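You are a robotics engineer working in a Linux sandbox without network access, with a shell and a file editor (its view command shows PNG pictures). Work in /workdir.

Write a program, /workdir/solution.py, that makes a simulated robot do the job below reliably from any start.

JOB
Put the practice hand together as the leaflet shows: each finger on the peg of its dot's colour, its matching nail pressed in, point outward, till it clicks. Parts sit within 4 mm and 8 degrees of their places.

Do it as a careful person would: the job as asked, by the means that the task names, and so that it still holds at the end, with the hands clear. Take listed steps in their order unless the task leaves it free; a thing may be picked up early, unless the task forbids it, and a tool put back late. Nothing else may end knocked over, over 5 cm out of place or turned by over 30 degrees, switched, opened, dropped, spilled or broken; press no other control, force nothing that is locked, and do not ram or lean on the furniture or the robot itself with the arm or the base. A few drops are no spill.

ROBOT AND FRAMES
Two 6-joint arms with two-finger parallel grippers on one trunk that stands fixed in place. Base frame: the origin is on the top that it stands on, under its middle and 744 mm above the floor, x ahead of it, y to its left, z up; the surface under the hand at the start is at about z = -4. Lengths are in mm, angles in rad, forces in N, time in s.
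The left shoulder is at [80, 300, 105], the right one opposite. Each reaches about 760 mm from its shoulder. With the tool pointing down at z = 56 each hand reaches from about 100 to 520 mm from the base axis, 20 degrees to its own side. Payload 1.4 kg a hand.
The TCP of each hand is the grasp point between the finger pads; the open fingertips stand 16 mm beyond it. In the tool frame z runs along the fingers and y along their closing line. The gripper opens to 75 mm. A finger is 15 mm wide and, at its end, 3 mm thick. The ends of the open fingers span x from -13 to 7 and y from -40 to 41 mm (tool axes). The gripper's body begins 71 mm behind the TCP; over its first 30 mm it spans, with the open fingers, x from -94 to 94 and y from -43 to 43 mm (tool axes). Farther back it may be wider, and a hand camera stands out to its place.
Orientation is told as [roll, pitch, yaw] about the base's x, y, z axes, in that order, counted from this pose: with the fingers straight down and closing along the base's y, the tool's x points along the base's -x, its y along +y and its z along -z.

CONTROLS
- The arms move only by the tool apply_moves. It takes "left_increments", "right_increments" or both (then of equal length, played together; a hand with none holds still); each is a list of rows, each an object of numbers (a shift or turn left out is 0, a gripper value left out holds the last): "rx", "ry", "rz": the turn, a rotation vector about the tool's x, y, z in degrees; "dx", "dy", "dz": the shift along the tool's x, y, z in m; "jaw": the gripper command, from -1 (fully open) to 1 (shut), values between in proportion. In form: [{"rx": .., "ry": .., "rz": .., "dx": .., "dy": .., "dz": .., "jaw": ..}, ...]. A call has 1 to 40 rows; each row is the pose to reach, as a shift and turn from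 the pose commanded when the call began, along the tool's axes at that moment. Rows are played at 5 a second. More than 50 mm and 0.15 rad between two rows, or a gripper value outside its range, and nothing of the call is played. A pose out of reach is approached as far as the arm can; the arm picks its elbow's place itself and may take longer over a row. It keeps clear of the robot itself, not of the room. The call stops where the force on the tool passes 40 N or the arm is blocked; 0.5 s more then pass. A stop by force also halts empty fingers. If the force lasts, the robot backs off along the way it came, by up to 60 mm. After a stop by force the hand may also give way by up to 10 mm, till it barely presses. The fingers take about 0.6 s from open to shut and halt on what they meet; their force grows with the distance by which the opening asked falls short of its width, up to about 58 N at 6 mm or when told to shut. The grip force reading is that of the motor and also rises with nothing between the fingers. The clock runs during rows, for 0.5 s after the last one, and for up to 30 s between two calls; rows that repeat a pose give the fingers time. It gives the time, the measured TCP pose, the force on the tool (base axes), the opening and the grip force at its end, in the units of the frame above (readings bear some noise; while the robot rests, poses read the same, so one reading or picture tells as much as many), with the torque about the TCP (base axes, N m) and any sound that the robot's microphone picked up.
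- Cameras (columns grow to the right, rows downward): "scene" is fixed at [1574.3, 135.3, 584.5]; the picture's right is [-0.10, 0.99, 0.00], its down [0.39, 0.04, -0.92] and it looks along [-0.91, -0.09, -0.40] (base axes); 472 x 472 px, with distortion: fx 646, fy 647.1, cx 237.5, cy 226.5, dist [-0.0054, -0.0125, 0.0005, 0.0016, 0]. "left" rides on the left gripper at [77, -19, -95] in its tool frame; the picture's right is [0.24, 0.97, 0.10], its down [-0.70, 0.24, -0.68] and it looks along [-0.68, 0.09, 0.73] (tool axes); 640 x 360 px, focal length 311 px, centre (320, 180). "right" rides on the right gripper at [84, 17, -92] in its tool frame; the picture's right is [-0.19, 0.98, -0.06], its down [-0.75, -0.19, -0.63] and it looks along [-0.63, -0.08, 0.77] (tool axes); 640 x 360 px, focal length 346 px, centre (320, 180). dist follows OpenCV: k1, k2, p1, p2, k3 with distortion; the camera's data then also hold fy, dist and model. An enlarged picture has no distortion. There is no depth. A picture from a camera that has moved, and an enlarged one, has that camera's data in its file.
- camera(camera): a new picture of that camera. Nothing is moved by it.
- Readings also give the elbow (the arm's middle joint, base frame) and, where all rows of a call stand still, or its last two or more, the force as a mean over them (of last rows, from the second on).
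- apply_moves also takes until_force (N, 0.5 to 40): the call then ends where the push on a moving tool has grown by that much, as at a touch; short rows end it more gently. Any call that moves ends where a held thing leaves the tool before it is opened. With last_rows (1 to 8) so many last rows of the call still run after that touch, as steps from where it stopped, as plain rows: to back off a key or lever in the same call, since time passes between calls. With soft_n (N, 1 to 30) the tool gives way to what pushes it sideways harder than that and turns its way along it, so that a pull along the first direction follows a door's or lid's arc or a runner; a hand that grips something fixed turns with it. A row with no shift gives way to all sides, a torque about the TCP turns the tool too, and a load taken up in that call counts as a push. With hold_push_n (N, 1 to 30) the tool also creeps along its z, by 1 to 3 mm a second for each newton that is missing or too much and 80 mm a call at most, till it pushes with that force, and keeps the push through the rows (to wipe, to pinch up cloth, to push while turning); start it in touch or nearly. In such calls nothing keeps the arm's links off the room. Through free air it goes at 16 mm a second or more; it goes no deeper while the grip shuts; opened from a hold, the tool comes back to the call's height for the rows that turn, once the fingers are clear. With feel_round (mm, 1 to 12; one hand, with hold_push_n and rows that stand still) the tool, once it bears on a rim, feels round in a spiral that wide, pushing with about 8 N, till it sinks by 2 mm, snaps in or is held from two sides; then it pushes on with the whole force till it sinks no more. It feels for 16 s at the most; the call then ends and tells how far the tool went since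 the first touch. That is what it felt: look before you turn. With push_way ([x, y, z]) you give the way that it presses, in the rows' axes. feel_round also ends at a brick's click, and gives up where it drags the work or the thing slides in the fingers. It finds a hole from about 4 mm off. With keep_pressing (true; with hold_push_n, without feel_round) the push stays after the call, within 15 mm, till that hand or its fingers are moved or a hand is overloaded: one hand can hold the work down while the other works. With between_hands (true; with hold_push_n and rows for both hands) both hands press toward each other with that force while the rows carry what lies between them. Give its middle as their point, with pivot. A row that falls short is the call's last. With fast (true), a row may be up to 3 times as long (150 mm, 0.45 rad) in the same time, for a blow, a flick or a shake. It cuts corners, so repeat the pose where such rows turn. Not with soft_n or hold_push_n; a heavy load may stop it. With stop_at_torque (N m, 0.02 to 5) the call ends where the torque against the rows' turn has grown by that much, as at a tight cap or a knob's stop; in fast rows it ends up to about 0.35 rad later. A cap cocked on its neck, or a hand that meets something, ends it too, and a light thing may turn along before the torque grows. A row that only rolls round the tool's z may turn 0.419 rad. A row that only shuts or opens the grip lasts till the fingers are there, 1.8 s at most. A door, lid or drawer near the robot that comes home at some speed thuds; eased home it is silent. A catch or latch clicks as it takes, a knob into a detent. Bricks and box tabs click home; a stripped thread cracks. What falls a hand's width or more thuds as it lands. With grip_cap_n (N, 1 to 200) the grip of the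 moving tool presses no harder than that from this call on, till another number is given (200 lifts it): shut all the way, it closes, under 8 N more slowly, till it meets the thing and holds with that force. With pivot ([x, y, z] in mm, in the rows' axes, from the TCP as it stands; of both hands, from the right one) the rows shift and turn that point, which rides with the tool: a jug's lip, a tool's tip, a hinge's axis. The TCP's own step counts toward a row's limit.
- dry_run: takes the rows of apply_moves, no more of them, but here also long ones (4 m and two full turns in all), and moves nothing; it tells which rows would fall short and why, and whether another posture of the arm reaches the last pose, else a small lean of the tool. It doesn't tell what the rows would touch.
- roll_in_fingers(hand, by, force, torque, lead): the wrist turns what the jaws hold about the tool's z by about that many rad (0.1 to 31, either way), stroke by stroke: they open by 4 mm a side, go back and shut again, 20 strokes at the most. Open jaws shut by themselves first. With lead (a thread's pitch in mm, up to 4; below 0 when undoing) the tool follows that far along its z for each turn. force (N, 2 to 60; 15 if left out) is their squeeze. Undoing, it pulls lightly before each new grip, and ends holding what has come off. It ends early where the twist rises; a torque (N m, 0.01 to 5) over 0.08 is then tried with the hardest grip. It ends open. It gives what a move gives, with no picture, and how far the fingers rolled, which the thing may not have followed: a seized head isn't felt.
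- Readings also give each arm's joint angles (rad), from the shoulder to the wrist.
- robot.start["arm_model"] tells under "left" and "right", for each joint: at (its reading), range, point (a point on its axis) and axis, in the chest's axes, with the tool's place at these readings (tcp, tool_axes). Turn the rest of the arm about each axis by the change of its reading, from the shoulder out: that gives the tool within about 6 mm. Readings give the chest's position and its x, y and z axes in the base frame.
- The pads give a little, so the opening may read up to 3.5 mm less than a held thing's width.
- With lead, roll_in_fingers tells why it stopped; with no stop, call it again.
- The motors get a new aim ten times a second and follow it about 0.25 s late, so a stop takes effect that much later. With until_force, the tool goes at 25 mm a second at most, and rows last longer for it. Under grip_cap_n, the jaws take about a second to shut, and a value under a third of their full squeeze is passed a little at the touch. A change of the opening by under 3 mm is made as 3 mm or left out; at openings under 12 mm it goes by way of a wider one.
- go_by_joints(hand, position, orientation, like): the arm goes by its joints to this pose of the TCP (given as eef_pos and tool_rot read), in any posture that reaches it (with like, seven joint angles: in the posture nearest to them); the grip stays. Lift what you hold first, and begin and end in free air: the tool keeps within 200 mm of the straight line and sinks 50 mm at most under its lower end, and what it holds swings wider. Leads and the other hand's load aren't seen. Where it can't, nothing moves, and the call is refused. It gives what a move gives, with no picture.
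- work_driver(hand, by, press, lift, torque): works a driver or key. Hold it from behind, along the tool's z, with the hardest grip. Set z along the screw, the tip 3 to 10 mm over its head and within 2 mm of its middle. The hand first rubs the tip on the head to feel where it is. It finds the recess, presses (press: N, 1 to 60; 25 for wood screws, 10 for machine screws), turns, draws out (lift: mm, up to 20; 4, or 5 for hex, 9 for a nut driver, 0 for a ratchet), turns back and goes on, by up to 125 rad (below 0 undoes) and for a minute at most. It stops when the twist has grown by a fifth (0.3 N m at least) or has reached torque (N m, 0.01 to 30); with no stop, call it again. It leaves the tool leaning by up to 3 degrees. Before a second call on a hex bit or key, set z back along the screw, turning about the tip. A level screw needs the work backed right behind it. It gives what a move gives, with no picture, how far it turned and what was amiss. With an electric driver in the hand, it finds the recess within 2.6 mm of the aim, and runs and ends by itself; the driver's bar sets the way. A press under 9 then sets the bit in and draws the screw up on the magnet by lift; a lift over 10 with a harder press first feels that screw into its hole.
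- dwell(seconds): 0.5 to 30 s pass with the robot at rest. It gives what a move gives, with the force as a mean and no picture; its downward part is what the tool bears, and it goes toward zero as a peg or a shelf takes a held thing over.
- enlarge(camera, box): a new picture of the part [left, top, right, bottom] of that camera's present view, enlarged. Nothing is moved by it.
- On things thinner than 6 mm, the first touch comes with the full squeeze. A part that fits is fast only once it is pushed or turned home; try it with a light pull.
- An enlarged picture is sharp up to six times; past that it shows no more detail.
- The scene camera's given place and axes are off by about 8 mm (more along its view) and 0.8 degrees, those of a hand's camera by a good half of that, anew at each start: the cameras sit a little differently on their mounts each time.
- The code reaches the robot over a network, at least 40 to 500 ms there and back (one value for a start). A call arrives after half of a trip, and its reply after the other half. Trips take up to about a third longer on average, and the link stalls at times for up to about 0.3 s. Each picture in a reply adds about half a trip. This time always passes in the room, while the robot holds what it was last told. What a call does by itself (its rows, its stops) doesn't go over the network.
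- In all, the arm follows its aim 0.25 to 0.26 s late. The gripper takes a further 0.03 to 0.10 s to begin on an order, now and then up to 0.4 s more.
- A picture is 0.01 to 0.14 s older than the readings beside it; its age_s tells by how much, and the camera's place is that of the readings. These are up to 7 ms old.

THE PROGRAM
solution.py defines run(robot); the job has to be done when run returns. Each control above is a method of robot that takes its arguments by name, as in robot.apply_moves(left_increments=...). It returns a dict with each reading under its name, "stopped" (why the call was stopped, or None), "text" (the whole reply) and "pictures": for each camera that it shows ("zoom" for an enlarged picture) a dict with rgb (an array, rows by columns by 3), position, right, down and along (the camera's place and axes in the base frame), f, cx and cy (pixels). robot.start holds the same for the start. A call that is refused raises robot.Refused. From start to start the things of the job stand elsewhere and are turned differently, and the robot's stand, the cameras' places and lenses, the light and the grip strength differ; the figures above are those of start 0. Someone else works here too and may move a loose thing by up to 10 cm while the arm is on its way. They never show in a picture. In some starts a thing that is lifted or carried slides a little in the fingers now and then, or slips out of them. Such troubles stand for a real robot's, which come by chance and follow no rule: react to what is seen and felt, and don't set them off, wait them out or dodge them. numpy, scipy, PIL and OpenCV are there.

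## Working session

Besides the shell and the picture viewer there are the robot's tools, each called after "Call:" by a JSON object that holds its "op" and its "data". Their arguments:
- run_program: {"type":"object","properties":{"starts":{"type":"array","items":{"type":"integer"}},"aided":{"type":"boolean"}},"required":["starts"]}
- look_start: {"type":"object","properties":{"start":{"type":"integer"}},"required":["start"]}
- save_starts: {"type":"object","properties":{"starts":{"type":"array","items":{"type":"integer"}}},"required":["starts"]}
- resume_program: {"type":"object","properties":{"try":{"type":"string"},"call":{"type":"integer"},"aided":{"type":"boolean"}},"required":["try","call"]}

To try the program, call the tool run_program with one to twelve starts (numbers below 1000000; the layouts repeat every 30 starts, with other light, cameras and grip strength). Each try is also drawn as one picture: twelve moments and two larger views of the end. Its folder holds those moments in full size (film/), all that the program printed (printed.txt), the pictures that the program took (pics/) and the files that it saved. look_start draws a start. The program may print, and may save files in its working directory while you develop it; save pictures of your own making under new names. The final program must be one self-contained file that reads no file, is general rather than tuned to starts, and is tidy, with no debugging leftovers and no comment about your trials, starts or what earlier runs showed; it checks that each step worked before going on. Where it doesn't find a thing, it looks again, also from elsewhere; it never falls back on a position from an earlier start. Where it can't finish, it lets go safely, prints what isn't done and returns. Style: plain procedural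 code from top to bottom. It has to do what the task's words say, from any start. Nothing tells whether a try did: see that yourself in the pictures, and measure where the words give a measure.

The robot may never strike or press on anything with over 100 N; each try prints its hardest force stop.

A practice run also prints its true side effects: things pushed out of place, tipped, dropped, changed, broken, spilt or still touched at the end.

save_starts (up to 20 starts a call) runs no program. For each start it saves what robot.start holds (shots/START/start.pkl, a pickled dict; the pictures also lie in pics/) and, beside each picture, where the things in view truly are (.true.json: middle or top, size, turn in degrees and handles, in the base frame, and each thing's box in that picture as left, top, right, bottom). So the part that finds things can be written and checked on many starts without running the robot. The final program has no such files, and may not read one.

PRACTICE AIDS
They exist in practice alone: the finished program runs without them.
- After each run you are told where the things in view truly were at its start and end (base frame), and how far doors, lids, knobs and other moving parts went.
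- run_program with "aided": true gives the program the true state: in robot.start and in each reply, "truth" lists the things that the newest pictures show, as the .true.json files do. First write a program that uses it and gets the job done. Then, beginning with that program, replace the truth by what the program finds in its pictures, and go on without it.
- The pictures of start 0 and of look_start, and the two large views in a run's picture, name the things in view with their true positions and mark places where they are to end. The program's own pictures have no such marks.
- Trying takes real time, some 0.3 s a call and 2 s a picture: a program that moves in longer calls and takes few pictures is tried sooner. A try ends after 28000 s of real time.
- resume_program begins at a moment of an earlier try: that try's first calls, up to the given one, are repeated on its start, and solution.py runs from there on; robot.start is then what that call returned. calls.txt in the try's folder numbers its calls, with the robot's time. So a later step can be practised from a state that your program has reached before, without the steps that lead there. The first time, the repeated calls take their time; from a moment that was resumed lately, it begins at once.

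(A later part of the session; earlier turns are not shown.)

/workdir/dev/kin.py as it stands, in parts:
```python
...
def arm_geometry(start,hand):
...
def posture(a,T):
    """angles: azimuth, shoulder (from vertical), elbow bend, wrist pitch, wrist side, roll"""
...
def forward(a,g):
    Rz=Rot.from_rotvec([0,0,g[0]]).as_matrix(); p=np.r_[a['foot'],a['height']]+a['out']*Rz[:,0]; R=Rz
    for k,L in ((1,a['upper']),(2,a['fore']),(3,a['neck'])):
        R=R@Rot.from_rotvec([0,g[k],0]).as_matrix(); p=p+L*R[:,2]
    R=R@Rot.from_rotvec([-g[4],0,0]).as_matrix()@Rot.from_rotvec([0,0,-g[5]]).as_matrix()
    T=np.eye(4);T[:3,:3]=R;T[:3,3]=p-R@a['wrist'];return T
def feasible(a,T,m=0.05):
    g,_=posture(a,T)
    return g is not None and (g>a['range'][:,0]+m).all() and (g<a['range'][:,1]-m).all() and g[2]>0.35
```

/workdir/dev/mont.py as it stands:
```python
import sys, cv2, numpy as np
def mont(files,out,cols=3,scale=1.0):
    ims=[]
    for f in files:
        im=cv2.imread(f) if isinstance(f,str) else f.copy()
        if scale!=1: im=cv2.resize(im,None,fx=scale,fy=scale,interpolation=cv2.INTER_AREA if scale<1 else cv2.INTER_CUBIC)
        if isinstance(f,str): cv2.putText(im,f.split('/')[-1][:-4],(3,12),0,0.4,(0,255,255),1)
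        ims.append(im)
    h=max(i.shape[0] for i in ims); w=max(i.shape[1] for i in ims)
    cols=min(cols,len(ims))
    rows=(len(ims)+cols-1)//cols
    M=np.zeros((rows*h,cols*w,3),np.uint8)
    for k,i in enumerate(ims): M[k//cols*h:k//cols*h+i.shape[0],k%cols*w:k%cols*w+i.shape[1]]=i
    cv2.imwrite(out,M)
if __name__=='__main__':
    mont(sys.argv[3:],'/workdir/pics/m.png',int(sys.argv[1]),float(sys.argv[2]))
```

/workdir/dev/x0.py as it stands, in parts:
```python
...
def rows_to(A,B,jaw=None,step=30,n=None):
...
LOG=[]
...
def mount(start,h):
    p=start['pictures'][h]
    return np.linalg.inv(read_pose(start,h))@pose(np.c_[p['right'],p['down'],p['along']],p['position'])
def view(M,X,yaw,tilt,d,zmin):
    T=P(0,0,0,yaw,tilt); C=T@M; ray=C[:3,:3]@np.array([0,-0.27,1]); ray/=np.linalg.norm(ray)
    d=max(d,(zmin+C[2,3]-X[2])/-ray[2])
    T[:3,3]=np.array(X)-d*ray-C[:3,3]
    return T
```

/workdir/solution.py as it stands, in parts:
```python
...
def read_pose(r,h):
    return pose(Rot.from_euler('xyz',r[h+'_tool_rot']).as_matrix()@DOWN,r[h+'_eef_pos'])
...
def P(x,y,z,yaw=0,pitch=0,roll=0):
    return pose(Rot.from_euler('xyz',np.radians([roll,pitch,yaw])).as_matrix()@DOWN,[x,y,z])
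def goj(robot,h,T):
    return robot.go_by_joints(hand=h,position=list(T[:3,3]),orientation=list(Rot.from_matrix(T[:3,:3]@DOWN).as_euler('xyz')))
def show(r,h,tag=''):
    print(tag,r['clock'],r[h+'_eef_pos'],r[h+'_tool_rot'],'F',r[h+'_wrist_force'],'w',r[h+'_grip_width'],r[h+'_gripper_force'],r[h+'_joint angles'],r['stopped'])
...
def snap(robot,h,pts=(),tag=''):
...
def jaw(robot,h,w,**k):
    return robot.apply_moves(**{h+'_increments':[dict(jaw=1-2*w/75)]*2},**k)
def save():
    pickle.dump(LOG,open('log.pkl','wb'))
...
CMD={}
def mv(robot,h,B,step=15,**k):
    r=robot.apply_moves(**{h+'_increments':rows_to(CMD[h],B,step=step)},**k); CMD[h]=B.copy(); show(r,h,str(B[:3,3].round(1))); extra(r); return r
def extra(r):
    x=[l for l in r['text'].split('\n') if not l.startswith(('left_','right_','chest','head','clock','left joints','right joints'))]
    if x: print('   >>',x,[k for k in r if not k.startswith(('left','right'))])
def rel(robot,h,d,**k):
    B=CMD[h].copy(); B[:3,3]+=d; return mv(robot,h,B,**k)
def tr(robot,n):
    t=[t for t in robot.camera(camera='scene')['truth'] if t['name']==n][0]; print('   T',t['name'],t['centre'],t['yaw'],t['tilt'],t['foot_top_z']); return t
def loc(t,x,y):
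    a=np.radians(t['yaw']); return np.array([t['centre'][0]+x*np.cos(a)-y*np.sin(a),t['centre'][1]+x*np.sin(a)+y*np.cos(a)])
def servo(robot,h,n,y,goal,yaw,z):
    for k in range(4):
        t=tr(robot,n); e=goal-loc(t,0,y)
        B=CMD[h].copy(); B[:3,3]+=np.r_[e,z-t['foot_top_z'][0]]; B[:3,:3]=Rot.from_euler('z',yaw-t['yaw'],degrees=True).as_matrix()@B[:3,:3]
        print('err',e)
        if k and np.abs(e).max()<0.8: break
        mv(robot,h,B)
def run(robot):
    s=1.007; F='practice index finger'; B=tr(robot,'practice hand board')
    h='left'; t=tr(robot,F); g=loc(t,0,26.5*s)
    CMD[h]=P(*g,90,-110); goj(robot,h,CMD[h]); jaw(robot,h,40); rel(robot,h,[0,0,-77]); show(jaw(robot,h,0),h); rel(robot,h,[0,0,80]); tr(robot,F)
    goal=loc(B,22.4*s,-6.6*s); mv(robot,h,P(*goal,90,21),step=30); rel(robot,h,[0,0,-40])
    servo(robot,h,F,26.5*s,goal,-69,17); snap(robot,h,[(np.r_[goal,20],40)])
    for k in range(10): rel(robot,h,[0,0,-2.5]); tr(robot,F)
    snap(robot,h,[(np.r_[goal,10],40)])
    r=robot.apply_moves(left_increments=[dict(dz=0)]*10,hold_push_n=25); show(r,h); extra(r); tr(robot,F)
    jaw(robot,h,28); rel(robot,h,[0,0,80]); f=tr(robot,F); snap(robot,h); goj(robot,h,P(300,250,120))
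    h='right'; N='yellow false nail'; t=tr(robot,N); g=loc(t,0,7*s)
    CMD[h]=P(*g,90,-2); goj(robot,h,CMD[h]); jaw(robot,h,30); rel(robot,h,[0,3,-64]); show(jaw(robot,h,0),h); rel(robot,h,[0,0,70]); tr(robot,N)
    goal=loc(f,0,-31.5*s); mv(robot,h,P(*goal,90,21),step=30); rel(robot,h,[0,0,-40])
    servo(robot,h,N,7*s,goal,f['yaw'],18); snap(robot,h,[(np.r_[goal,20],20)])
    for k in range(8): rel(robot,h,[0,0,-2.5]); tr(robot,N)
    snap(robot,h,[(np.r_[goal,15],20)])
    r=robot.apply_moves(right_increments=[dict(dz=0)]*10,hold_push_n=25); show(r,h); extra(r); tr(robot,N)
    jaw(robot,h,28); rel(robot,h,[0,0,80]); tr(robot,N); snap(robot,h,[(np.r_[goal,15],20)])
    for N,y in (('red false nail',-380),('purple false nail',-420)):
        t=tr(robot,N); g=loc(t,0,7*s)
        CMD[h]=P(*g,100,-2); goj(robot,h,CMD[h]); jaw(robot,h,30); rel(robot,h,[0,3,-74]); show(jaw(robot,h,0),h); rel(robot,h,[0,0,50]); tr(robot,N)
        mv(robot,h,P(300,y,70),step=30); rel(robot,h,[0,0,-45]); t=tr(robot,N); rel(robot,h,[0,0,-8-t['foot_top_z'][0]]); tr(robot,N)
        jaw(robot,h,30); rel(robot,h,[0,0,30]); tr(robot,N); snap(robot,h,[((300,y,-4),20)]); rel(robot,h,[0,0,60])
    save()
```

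View /workdir/pics/m.png

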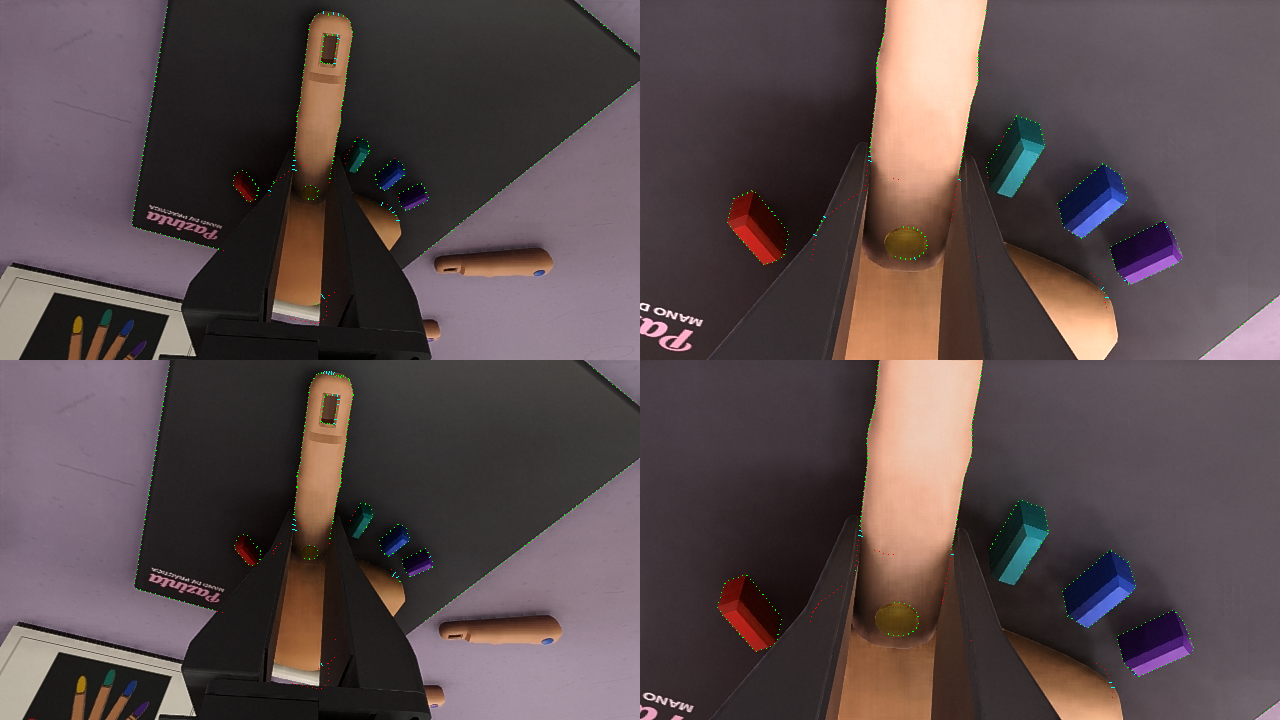

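```bash
cd /workdir; sed -n 12,22p runs/008_start4/calls.txt | tr '\n' ';'; python3 - <<'E'
s=open('solution.py').read()
s=s[:s.index('def run(')]
open('dev/x1.py','w').write(s)
s+='''def run(robot):
    s=1.007; F='practice index finger'; h='left'; tr(robot,F)
    r=robot.apply_moves(left_increments=[dict(dz=0)]*10,hold_push_n=12,feel_round=3); show(r,h); print(r['text']); tr(robot,F)
    snap(robot,h,[((298,-56,10),40)])
    for f in (20,28):
        r=robot.apply_moves(left_increments=[dict(dz=0)]*10,hold_push_n=f); show(r,h); extra(r); tr(robot,F)
    snap(robot,h,[((298,-56,10),40)])
    CMD[h]=read_pose(r,h)
    show(jaw(robot,h,26),h); rel(robot,h,[0,0,80]); f=tr(robot,F); snap(robot,h); goj(robot,h,P(300,250,120))
    h='right'; N='yellow false nail'; t=tr(robot,N); g=loc(t,0,7*s)
    CMD[h]=P(*g,90,-2); goj(robot,h,CMD[h]); jaw(robot,h,30); rel(robot,h,[2,-3,-66.5]); show(jaw(robot,h,0,grip_cap_n=25),h); r=rel(robot,h,[0,0,70]); tr(robot,N)
    if r['right_grip_width']<5: return save()
    goal=loc(f,0,-31.5*s); mv(robot,h,P(*goal,90,21),step=30); rel(robot,h,[0,0,-40])
    servo(robot,h,N,7*s,goal,f['yaw'],19); snap(robot,h,[(np.r_[goal,20],20)])
    r=robot.apply_moves(right_increments=[dict(dz=0)]*10,hold_push_n=8,feel_round=3); show(r,h); extra(r); tr(robot,N)
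    snap(robot,h,[(np.r_[goal,15],20)])
    for f in (14,20,28):
        r=robot.apply_moves(right_increments=[dict(dz=0)]*10,hold_push_n=f); show(r,h); extra(r); tr(robot,N)
    jaw(robot,h,28); rel(robot,h,[0,0,50]); tr(robot,N); snap(robot,h,[(np.r_[goal,15],20)]); tr(robot,'practice hand board')
    save()
'''
open('solution.py','w').write(s)
E
```

```text
12 14.3 s apply_moves;13 14.4 s camera;14 15.5 s dwell;15 15.6 s camera;16 15.7 s enlarge;17 16.5 s apply_moves;18 16.6 s camera;19 17.4 s apply_moves;20 17.5 s camera;21 18.3 s apply_moves;22 18.4 s camera;
```

Call:
{"op": "resume_program", "data": {"try": "008_start4", "call": 18, "aided": true}}

```text
start 4: the program ran to its end; ended at 95 s after 57 calls; force stops 2, the hardest at 74 N; side effects: ph board is still touched; picture: runs/009_start4/film.png
truly, at the start (base frame, mm): practice hand board middle [311.0, -25.0, 18.0], turned -88.0 degrees; practice thumb middle [120.0, 206.0, 1.0], turned 124.0 degrees; practice index finger middle [452.0, 256.0, 1.0], turned 160.0 degrees; practice middle finger middle [202.0, 315.0, 1.0], turned -95.0 degrees; practice ring finger middle [344.0, 143.0, 1.0], turned 37.0 degrees; practice little finger middle [479.0, 166.0, 1.0], turned 30.0 degrees; red false nail middle [341.0, -229.0, 9.0], turned -92.0 degrees; yellow false nail middle [413.0, -231.0, 9.0], turned -92.0 degrees; teal false nail middle [268.0, -226.0, 9.0], turned -92.0 degrees; blue false nail middle [375.0, -277.0, 9.0], turned -92.0 degrees; purple false nail middle [303.0, -275.0, 9.0], turned -92.0 degrees; nail holder middle [344.0, -252.0, 0.0], turned -92.0 degrees; leaflet middle [639.0, 7.0, 127.0], turned -90.0 degrees
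truly, at the end (base frame, mm): practice hand board middle [311.0, -25.0, 18.0], turned -88.0 degrees; practice thumb middle [120.0, 206.0, 1.0], turned 124.0 degrees; practice index finger middle [278.0, -58.0, 14.0], turned -68.0 degrees; practice middle finger middle [202.0, 315.0, 1.0], turned -95.0 degrees; practice ring finger middle [344.0, 143.0, 1.0], turned 37.0 degrees; practice little finger middle [479.0, 166.0, 1.0], turned 30.0 degrees; red false nail middle [340.0, -230.0, 9.0], turned -93.0 degrees; yellow false nail middle [242.0, -73.0, 18.0], turned -68.0 degrees; teal false nail middle [268.0, -227.0, 9.0], turned -93.0 degrees; blue false nail middle [375.0, -279.0, 9.0], turned -93.0 degrees; purple false nail middle [302.0, -275.0, 9.0], turned -93.0 degrees; nail holder middle [344.0, -254.0, 0.0], turned -93.0 degrees; leaflet middle [639.0, 7.0, 127.0], turned -90.0 degrees
s so far: 1, the hardest at 74 N'] ['stopped', 'text', 'clock', 'chest position', 'chest axes', 'head pan, tilt', 'stops so far', 'truth', 'pictures']
 80.8 [245.2, -61.7, 34.4] [0.028, -0.016, 0.353] F [0.6, -0.9, 10.3] w 13.8 26.4 [0.833, 0.29, 0.0, 1.855, 0.97, 1.552, 0.48] None
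   >> ['the right tool went since the first touch: [0.2, -0.2, -1.0]', 'stops so far: 1, the hardest at 74 N'] ['stopped', 'text', 'clock', 'the right tool went since the first touch', 'chest position', 'chest axes', 'head pan, tilt', 'stops so far', 'truth', 'pictures']
   T yellow false nail [242.0, -72.0, 19.0] -69.0 1 [14.0, 23.0]
 84.9 [245.6, -61.9, 34.0] [0.028, -0.016, 0.353] F [2.6, 1.3, 13.3] w 13.8 26.0 [0.833, 0.29, 0.0, 1.857, 0.969, 1.553, 0.48] None
   >> ['stops so far: 1, the hardest at 74 N'] ['stopped', 'text', 'clock', 'chest position', 'chest axes', 'head pan, tilt', 'stops so far', 'truth', 'pictures']
   T yellow false nail [242.0, -72.0, 18.0] -69.0 1 [14.0, 23.0]
 87.7 [245.4, -61.7, 31.1] [0.031, -0.019, 0.351] F [1.8, 1.7, 17.8] w 13.8 26.1 [0.833, 0.29, 0.0, 1.869, 0.951, 1.552, 0.48] None
   >> ['stops so far: 1, the hardest at 74 N'] ['stopped', 'text', 'clock', 'chest position', 'chest axes', 'head pan, tilt', 'stops so far', 'truth', 'pictures']
   T yellow false nail [242.0, -72.0, 18.0] -69.0 1 [14.0, 23.0]
 90.4 [244.0, -62.7, 29.1] [0.033, -0.019, 0.351] F [1.3, -0.2, 26.4] w 13.8 26.4 [0.833, 0.284, 0.0, 1.883, 0.939, 1.55, 0.482] None
   >> ['stops so far: 1, the hardest at 74 N'] ['stopped', 'text', 'clock', 'chest position', 'chest axes', 'head pan, tilt', 'stops so far', 'truth', 'pictures']
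   T yellow false nail [242.0, -72.0, 18.0] -69.0 2 [13.0, 23.0]
[245.7 -60.1  89. ] 93.1 [245.3, -63.8, 20.4] [0.021, -0.011, 0.349] F [0.7, 0.5, 3.1] w 27.8 0.0 [0.831, 0.309, 0.0, 1.89, 0.925, 1.557, 0.482] stopped in row 2 (right hand): the force on the tool passed its limit at 40 N (the readings are from after the stop); the commanded pose is now the measured one
   >> ['stops so far: 2, the hardest at 74 N', 'stopped in row 2 (right hand): the force on the tool passed its limit at 40 N (the readings are from after the stop); the commanded pose is now the measured one'] ['stopped', 'text', 'clock', 'chest position', 'chest axes', 'head pan, tilt', 'stops so far', 'stopped in row 2 (right hand)', 'truth', 'pictures']
   T yellow false nail [242.0, -73.0, 18.0] -68.0 1 [13.0, 23.0]
   T practice hand board [311.0, -25.0, 18.0] -88.0 0 [-9.0, 44.0]
```

```bash
cd /workdir; sed -E "s/\['stopped', 'text'.*//; s/\[[-0-9., ]*\] None$//" runs/009_start4/printed.txt | grep -vE "^(left_|chest|head)" | cut -c1-220 | head -36; python3 dev/mont.py 3 0.8 $(ls runs/009_start4/pics/*zoom.png | tail -5) $(ls runs/009_start4/pics/*right.png | tail -3 | head -1)
```

```text
   T practice index finger [281.0, -58.0, 24.0] -68.0 2 [14.0, 35.0]
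 34.1 [298.1, -55.2, 42.0] [-0.061, 0.007, 0.269] F [-3.1, 4.9, 8.8] w 17.3 53.5 
clock: 34.1
right_eef_pos: [396.8, -296.1, 121.0]
right_tool_rot: [0.005, 0.026, 0.0]
right_wrist_force: [0.0, -0.9, -0.8]
right_mean force: [0.01, 0.06, 0.03]
right_wrist_torque: [-0.03, -0.01, 0.0]
right_grip_width: 74.9
right_gripper_force: 0.1
right_joint angles: [0.007, 0.452, 0.0, 1.288, 1.426, 1.566, 0.007]
right_elbow: [195.1, -299.0, 342.0]
left joints allow a turn about the tool's z of: [3.316, -0.873]
the left tool went since the first touch: [-0.2, 0.0, 0.0]
   T practice index finger [281.0, -58.0, 25.0] -69.0 1 [14.0, 35.0]
 38.2 [297.5, -55.6, 41.2] [-0.073, 0.009, 0.276] F [1.5, 0.5, 19.0] w 17.3 54.2 
   T practice index finger [281.0, -58.0, 25.0] -69.0 2 [14.0, 36.0]
 40.9 [294.0, -54.8, 29.2] [-0.075, 0.023, 0.276] F [0.6, 2.5, 24.9] w 17.3 53.9 
   T practice index finger [278.0, -57.0, 14.0] -69.0 2 [4.0, 24.0]
 43.1 [296.4, -56.9, 25.1] [-0.086, 0.019, 0.274] F [0.6, -0.1, 0.9] w 26.2 0.1 [0.871, 0.651, 0.0, 1.367, 1.056, 1.518, 1.147] stopped in row 1 (left hand): the force on the tool passed its limit at 74 N (the readings a
[294.  -54.8 109.2] 44.9 [295.3, -58.0, 98.4] [-0.082, 0.021, 0.272] F [-0.8, 1.3, -2.2] w 26.2 0.1 
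   >> ['stops so far: 1, the hardest at 74 N'] 
   T practice index finger [278.0, -58.0, 14.0] -69.0 0 [4.0, 23.0]
   T yellow false nail [413.0, -231.0, 9.0] -92.0 0 [5.0, 14.0]
[ 422.  -234.2   23.5] 51.3 [421.3, -233.5, 26.8] [0.003, -0.007, -0.037] F [2.0, 0.2, 0.3] w 30.4 0.0 
   >> ['stops so far: 1, the hardest at 74 N'] 
 53.1 [421.0, -233.4, 24.7] [0.004, -0.004, -0.037] F [0.1, -0.3, 0.5] w 13.8 26.6 
[ 422.  -234.2   93.5] 54.7 [421.1, -233.6, 88.8] [0.002, 0.007, -0.036] F [-1.5, -0.6, -1.4] w 13.8 26.8 
   >> ['stops so far: 1, the hardest at 74 N'] 
   T yellow false nail [414.0, -234.0, 73.0] -91.0 0 [68.0, 78.0]
[248.4 -69.4  90. ] 57.0 [249.4, -70.1, 89.8] [0.002, 0.005, 0.365] F [1.7, 1.3, 1.0] w 13.8 26.3 
   >> ['stops so far: 1, the hardest at 74 N'] 
[248.4 -69.4  50. ] 58.2 [249.0, -68.3, 52.6] [0.007, -0.003, 0.365] F [0.0, -1.0, 1.4] w 13.8 26.3 
   >> ['stops so far: 1, the hardest at 74 N'] 
   T yellow false nail [246.0, -79.0, 36.0] -68.0 1 [31.0, 41.0]
err [-4.14935691  6.99178758]
```

View /workdir/pics/m.png

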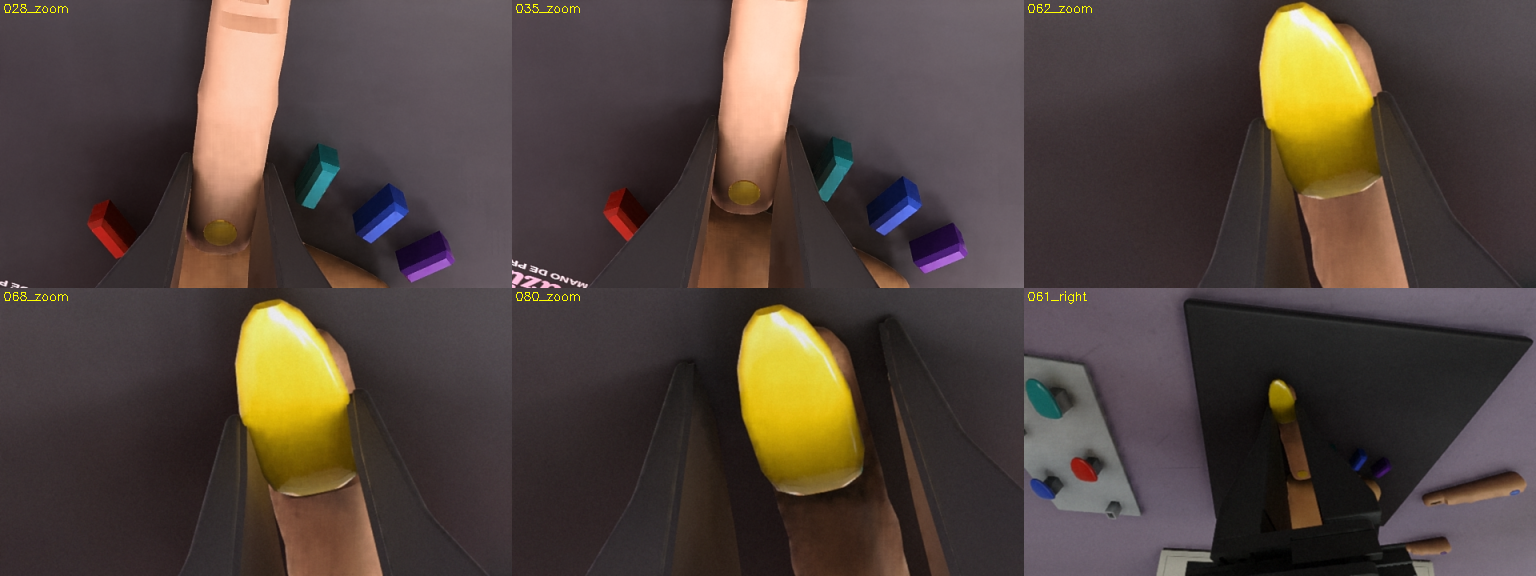

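```bash
cd /workdir
cat dev/x0.py dev/kin.py > dev/x2.py; cat >> dev/x2.py <<'E'
CMD={}; A={}
def play(robot,h,path,**k):
    for i in range(0,len(path),40):
        rows=[rows_to(CMD[h],T,n=1)[0] for T in path[i:i+40]]
        r=robot.apply_moves(**{h+'_increments':rows},**k); CMD[h]=path[i:i+40][-1].copy()
        if r['stopped'] or 'out of reach' in r['text']:
            print('STOP',r['text'][-300:]); CMD[h]=read_pose(r,h); goj(robot,h,CMD[h]); break
    return r
def jpath(a,T0,T1):
    g0,g1=posture(a,T0)[0],posture(a,T1)[0]; d=g1-g0
    n=int(max(abs(d[0])+abs(d[5])+abs(d[1:4].sum())+abs(d[4]),1.5*abs(d[:3]).max())/0.1)+1
    return [forward(a,g0+d*k/n) for k in range(1,n+1)]
def up(T,z=100):
    T=T.copy(); T[2,3]=max(T[2,3],z); return T
def travel(robot,h,T):
    a=A[h]; return play(robot,h,jpath(a,CMD[h],up(CMD[h]))+jpath(a,up(CMD[h]),up(T))+jpath(a,up(T),T))
def setup(robot):
    for h in ('left','right'):
        A[h]=arm_geometry(robot.start,h); CMD[h]=read_pose(robot.start,h); goj(robot,h,CMD[h])
E
cp dev/x2.py solution.py; cat >> solution.py <<'E'
def run(robot):
    s=robot.start; TR={t['name']:t for t in s['truth']}; setup(robot); M={h:mount(s,h) for h in A}; home=dict(CMD)
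    def loc(n,x,y,z):
        t=TR[n]; a=np.radians(t['yaw']); return np.array([t['centre'][0]+x*np.cos(a)-y*np.sin(a),t['centre'][1]+x*np.sin(a)+y*np.cos(a),t['foot_top_z'][0]+z])
    lx=TR['leaflet']['centre'][0]-95
    def visit(h,X,views,zmin,pts,tag):
        az=np.degrees(np.arctan2(X[1]-A[h]['foot'][1],X[0]-60))
        for yaw,tilt,d in views:
            T=view(M[h],X,az+yaw,tilt,d,zmin)
            back=T@[-94,0,-71,1]
            if not feasible(A[h],T) or not feasible(A[h],up(T)) or back[0]>lx or T[0,3]>lx-25 or (T@M[h])[0,3]>lx-10 or np.linalg.norm((T@M[h])[:2,3]-A[h]['foot'])<130 or np.linalg.norm(T[:2,3])<200: print('skip',tag,yaw,tilt); continue
            travel(robot,h,T); snap(robot,h,pts,tag); LOG[-1]['cmd']=CMD[h]
    for h in A:
        for w in (75,40,18,0):
            jaw(robot,h,w); snap(robot,h,[((CMD[h]@[0,0,8,1])[:3],25 if w>30 else 15)],'jaw')
        jaw(robot,h,75)
    B='practice hand board'
    for h in A:
        visit(h,loc(B,0,0,15),[(-110,0,130),(-80,-30,130),(-50,-10,130),(-20,-40,130),(0,-15,180),(30,-35,130),(50,-10,130),(80,-30,130),(110,0,130)],75,[(loc(B,-10,-5,17),30),(loc(B,45,35,17),22)],'board')
        visit(h,loc(B,0,-70,15),[(-100,10,130),(-45,-30,130),(0,0,130),(45,-30,130),(100,10,130)],55,[(loc(B,-10,-5,17),35)],'board')
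        travel(robot,h,home[h])
    for k,c in enumerate(('red','yellow','teal','blue','purple')):
        X=TR[c+' false nail']['centre']
        visit('right',X,[(-110,-15,120),(-85+k*10,-30,120),(-30,10,120),(k*10-20,-20,120),(0,0,120),(90-k*10,-30,120),(110,20,120)],45,[(X,18)],'nail '+c)
    travel(robot,'right',home['right'])
    for n in TR:
        if 'finger' in n or 'thumb' in n:
            L=TR[n]['size'][1]
            visit('left',TR[n]['centre'],[(-110,-15,120),(-70,-25,120),(-40,10,120),(0,-25,120),(35,0,120),(70,-25,120),(110,20,120)],45,[(loc(n,0,L/3,12),24),(loc(n,0,-L/3,12),24)],n)
    save()
E
```

```text
(no output)
```

Call:
{"op": "run_program", "data": {"starts": [7,9,17,11], "aided": true}}

```text
start 7: the program ran to its end; ended at 730 s after 438 calls; force stops 0; side effects: none; picture: runs/010_start7/film.png
truly, at the start (base frame, mm): practice hand board middle [311.0, 23.0, 19.0], turned 85.0 degrees; practice thumb middle [255.0, 230.0, 2.0], turned -135.0 degrees; practice index finger middle [476.0, 243.0, 2.0], turned 61.0 degrees; practice middle finger middle [316.0, 364.0, 2.0], turned 128.0 degrees; practice ring finger middle [357.0, 240.0, 2.0], turned 19.0 degrees; practice little finger middle [455.0, 154.0, 2.0], turned 65.0 degrees; red false nail middle [356.0, -184.0, 10.0], turned -117.0 degrees; yellow false nail middle [424.0, -219.0, 10.0], turned -117.0 degrees; teal false nail middle [289.0, -150.0, 10.0], turned -117.0 degrees; blue false nail middle [368.0, -245.0, 10.0], turned -117.0 degrees; purple false nail middle [300.0, -211.0, 10.0], turned -117.0 degrees; nail holder middle [350.0, -209.0, 1.0], turned -117.0 degrees; leaflet middle [619.0, 14.0, 123.0], turned -97.0 degrees
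truly, at the end (base frame, mm): practice hand board middle [311.0, 23.0, 19.0], turned 85.0 degrees; practice thumb middle [255.0, 230.0, 2.0], turned -135.0 degrees; practice index finger middle [476.0, 243.0, 2.0], turned 61.0 degrees; practice middle finger middle [316.0, 364.0, 2.0], turned 128.0 degrees; practice ring finger middle [357.0, 240.0, 2.0], turned 19.0 degrees; practice little finger middle [455.0, 154.0, 2.0], turned 65.0 degrees; red false nail middle [356.0, -184.0, 10.0], turned -117.0 degrees; yellow false nail middle [424.0, -219.0, 10.0], turned -117.0 degrees; teal false nail middle [289.0, -150.0, 10.0], turned -117.0 degrees; blue false nail middle [368.0, -245.0, 10.0], turned -117.0 degrees; purple false nail middle [300.0, -211.0, 10.0], turned -117.0 degrees; nail holder middle [350.0, -209.0, 1.0], turned -117.0 degrees; leaflet middle [619.0, 14.0, 123.0], turned -97.0 degrees
skip board 0 0
skip board 0 0
skip nail red -30 10
skip nail yellow -30 10
skip nail yellow 0 0
skip practice thumb 0 -25
skip practice index finger -110 -15
skip practice index finger -40 10
skip practice index finger 35 0
skip practice little finger -110 -15
skip practice little finger -40 10
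skip practice little finger 35 0

start 9: the program ran to its end; ended at 756 s after 386 calls; force stops 0; side effects: none; picture: runs/010_start9/film.png
truly, at the start (base frame, mm): practice hand board middle [315.0, -22.0, 24.0], turned -5.0 degrees; practice thumb middle [68.0, 86.0, 7.0], turned 168.0 degrees; practice index finger middle [344.0, 202.0, 7.0], turned 157.0 degrees; practice middle finger middle [97.0, -10.0, 7.0], turned -27.0 degrees; practice ring finger middle [247.0, 265.0, 7.0], turned -150.0 degrees; practice little finger middle [427.0, 303.0, 7.0], turned -43.0 degrees; red false nail middle [310.0, -235.0, 16.0], turned -71.0 degrees; yellow false nail middle [382.0, -211.0, 16.0], turned -71.0 degrees; teal false nail middle [238.0, -260.0, 16.0], turned -71.0 degrees; blue false nail middle [362.0, -270.0, 16.0], turned -71.0 degrees; purple false nail middle [290.0, -294.0, 16.0], turned -71.0 degrees; nail holder middle [323.0, -257.0, 7.0], turned -71.0 degrees; leaflet middle [584.0, -56.0, 140.0], turned -92.0 degrees
truly, at the end (base frame, mm): practice hand board middle [315.0, -22.0, 24.0], turned -5.0 degrees; practice thumb middle [68.0, 86.0, 7.0], turned 168.0 degrees; practice index finger middle [344.0, 202.0, 7.0], turned 157.0 degrees; practice middle finger middle [97.0, -10.0, 7.0], turned -27.0 degrees; practice ring finger middle [247.0, 265.0, 7.0], turned -150.0 degrees; practice little finger middle [427.0, 303.0, 7.0], turned -43.0 degrees; red false nail middle [310.0, -235.0, 16.0], turned -71.0 degrees; yellow false nail middle [382.0, -211.0, 16.0], turned -71.0 degrees; teal false nail middle [238.0, -260.0, 16.0], turned -71.0 degrees; blue false nail middle [362.0, -270.0, 16.0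], turned -71.0 degrees; purple false nail middle [290.0, -294.0, 16.0], turned -71.0 degrees; nail holder middle [323.0, -257.0, 7.0], turned -71.0 degrees; leaflet middle [584.0, -56.0, 140.0], turned -92.0 degrees
skip board -100 10
skip board 0 0
skip nail yellow -30 10
skip nail teal 0 -20
skip nail teal 0 0
skip practice thumb -110 -15
skip practice thumb -70 -25
skip practice thumb -40 10
skip practice thumb 0 -25
skip practice thumb 35 0
skip practice thumb 70 -25
skip practice thumb 110 20
skip practice middle finger -110 -15
skip practice middle finger -70 -25
skip practice middle finger -40 10
skip practice middle finger 0 -25
skip practice middle finger 35 0
skip practice middle finger 70 -25
skip practice middle finger 110 20
skip practice ring finger 0 -25
skip practice little finger -40 10
skip practice little finger 35 0

start 17: the program ran to its end; ended at 622 s after 426 calls; force stops 0; side effects: none; picture: runs/010_start17/film.png
truly, at the start (base frame, mm): practice hand board middle [338.0, -8.0, 23.0], turned -87.0 degrees; practice thumb middle [192.0, 369.0, 7.0], turned -56.0 degrees; practice index finger middle [276.0, 274.0, 7.0], turned -105.0 degrees; practice middle finger middle [263.0, 173.0, 7.0], turned -86.0 degrees; practice ring finger middle [456.0, 205.0, 7.0], turned 55.0 degrees; practice little finger middle [436.0, 305.0, 7.0], turned -150.0 degrees; red false nail middle [259.0, -199.0, 14.0], turned -95.0 degrees; yellow false nail middle [329.0, -205.0, 14.0], turned -95.0 degrees; teal false nail middle [190.0, -192.0, 14.0], turned -95.0 degrees; blue false nail middle [290.0, -247.0, 14.0], turned -95.0 degrees; purple false nail middle [221.0, -240.0, 14.0], turned -95.0 degrees; nail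 holder middle [262.0, -221.0, 6.0], turned -95.0 degrees; leaflet middle [613.0, 24.0, 125.0], turned -87.0 degrees
truly, at the end (base frame, mm): practice hand board middle [338.0, -8.0, 23.0], turned -87.0 degrees; practice thumb middle [192.0, 369.0, 7.0], turned -56.0 degrees; practice index finger middle [276.0, 274.0, 7.0], turned -105.0 degrees; practice middle finger middle [263.0, 173.0, 7.0], turned -86.0 degrees; practice ring finger middle [456.0, 205.0, 7.0], turned 55.0 degrees; practice little finger middle [436.0, 305.0, 7.0], turned -150.0 degrees; red false nail middle [259.0, -199.0, 14.0], turned -95.0 degrees; yellow false nail middle [329.0, -205.0, 14.0], turned -95.0 degrees; teal false nail middle [190.0, -192.0, 14.0], turned -95.0 degrees; blue false nail middle [290.0, -247.0, 14.0], turned -95.0 degrees; purple false nail middle [221.0, -240.0, 14.0], turned -95.0 degrees; nail holder middle [262.0, -221.0, 6.0], turned -95.0 degrees; leaflet middle [613.0, 24.0, 125.0], turned -87.0 degrees
skip nail teal 0 -20
skip nail teal 0 0
STOP ht hand out of reach, approached as far as the arm can: row 30 (row 30: the arm would meet the robot's body; short by 9.0 mm and 0.0 rad)
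right joints allow a turn about the tool's z of: [0.873, -0.524]
chest position: [0.1, 0.1, 104.9]
chest axes: [[1.0, 0.0, 0.0], [0.0, 1.0, 0.0], [0.0, 0.0, 1.0]]
skip nail purple 20 -20
skip nail purple 0 0
skip nail purple 50 -30
skip practice thumb -40 10
skip practice thumb 0 -25
skip practice thumb 35 0
STOP ip_width: 74.8
right_gripper_force: 0.1
right_joint angles: [0.005, 0.447, 0.0, 1.293, 1.426, 1.571, 0.0]
right_elbow: [193.9, -299.0, 343.0]
left joints allow a turn about the tool's z of: [1.396, 0.0]
chest position: [0.1, 0.1, 104.9]
chest axes: [[1.0, 0.0, 0.0], [0.0, 1.0, 0.0], [0.0, 0.0, 1.0]]
STOP width: 74.8
right_gripper_force: 0.2
right_joint angles: [0.005, 0.447, 0.0, 1.293, 1.426, 1.571, 0.0]
right_elbow: [193.9, -299.0, 343.0]
left joints allow a turn about the tool's z of: [1.396, -1.745]
chest position: [0.1, 0.1, 104.9]
chest axes: [[1.0, 0.0, 0.0], [0.0, 1.0, 0.0], [0.0, 0.0, 1.0]]
skip practice index finger 0 -25
skip practice ring finger -110 -15
skip practice ring finger -40 10
skip practice ring finger 0 -25
skip practice ring finger 35 0
skip practice little finger -40 10
skip practice little finger 35 0

start 11: the program ran to its end; ended at 601 s after 350 calls; force stops 0; side effects: none; picture: runs/010_start11/film.png
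truly, at the start (base frame, mm): practice hand board middle [418.0, 28.0, 20.0], turned -96.0 degrees; practice thumb middle [176.0, 0.0, 4.0], turned -81.0 degrees; practice index finger middle [316.0, 212.0, 4.0], turned 79.0 degrees; practice middle finger middle [502.0, 229.0, 4.0], turned 79.0 degrees; practice ring finger middle [282.0, 328.0, 4.0], turned 56.0 degrees; practice little finger middle [562.0, 397.0, 4.0], turned 130.0 degrees; red false nail middle [375.0, -192.0, 12.0], turned -66.0 degrees; yellow false nail middle [440.0, -162.0, 12.0], turned -66.0 degrees; teal false nail middle [310.0, -221.0, 12.0], turned -66.0 degrees; blue false nail middle [427.0, -219.0, 12.0], turned -66.0 degrees; purple false nail middle [362.0, -248.0, 12.0], turned -66.0 degrees; nail holder middle [389.0, -211.0, 3.0], turned -66.0 degrees; leaflet middle [661.0, -27.0, 128.0], turned -95.0 degrees
truly, at the end (base frame, mm): practice hand board middle [335.0, -4.0, 20.0], turned -97.0 degrees; practice thumb middle [176.0, 0.0, 4.0], turned -81.0 degrees; practice index finger middle [316.0, 212.0, 4.0], turned 79.0 degrees; practice middle finger middle [502.0, 229.0, 4.0], turned 79.0 degrees; practice ring finger middle [282.0, 328.0, 4.0], turned 56.0 degrees; practice little finger middle [562.0, 397.0, 4.0], turned 130.0 degrees; red false nail middle [375.0, -192.0, 12.0], turned -66.0 degrees; yellow false nail middle [440.0, -162.0, 12.0], turned -66.0 degrees; teal false nail middle [310.0, -221.0, 12.0], turned -66.0 degrees; blue false nail middle [427.0, -219.0, 12.0], turned -66.0 degrees; purple false nail middle [362.0, -248.0, 12.0], turned -66.0 degrees; nail holder middle [389.0, -211.0, 3.0], turned -66.0 degrees; leaflet middle [661.0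, -27.0, 128.0], turned -95.0 degrees
skip board 0 0
skip board -110 0
skip board -80 -30
skip board -50 -10
skip board 50 -10
skip board 80 -30
skip board 110 0
skip board 0 0
skip nail red -30 10
skip nail yellow -30 10
skip nail yellow 0 0
skip nail blue -30 10
skip nail blue 0 0
skip nail purple -30 10
skip practice thumb -110 -15
skip practice thumb -70 -25
skip practice thumb -40 10
skip practice thumb 0 -25
skip practice middle finger -110 -15
skip practice middle finger -40 10
skip practice middle finger 0 -25
skip practice middle finger 35 0
skip practice ring finger 0 -25
skip practice little finger -110 -15
skip practice little finger -70 -25
skip practice little finger -40 10
skip practice little finger 0 -25
skip practice little finger 35 0
skip practice little finger 70 -25
skip practice little finger 110 20
```

```bash
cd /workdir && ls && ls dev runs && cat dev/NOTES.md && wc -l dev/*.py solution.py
```

```text
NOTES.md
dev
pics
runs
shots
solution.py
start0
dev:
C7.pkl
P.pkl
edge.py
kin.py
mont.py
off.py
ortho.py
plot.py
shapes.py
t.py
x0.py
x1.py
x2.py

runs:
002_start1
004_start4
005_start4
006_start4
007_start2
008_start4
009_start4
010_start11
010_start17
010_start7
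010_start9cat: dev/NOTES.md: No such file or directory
```

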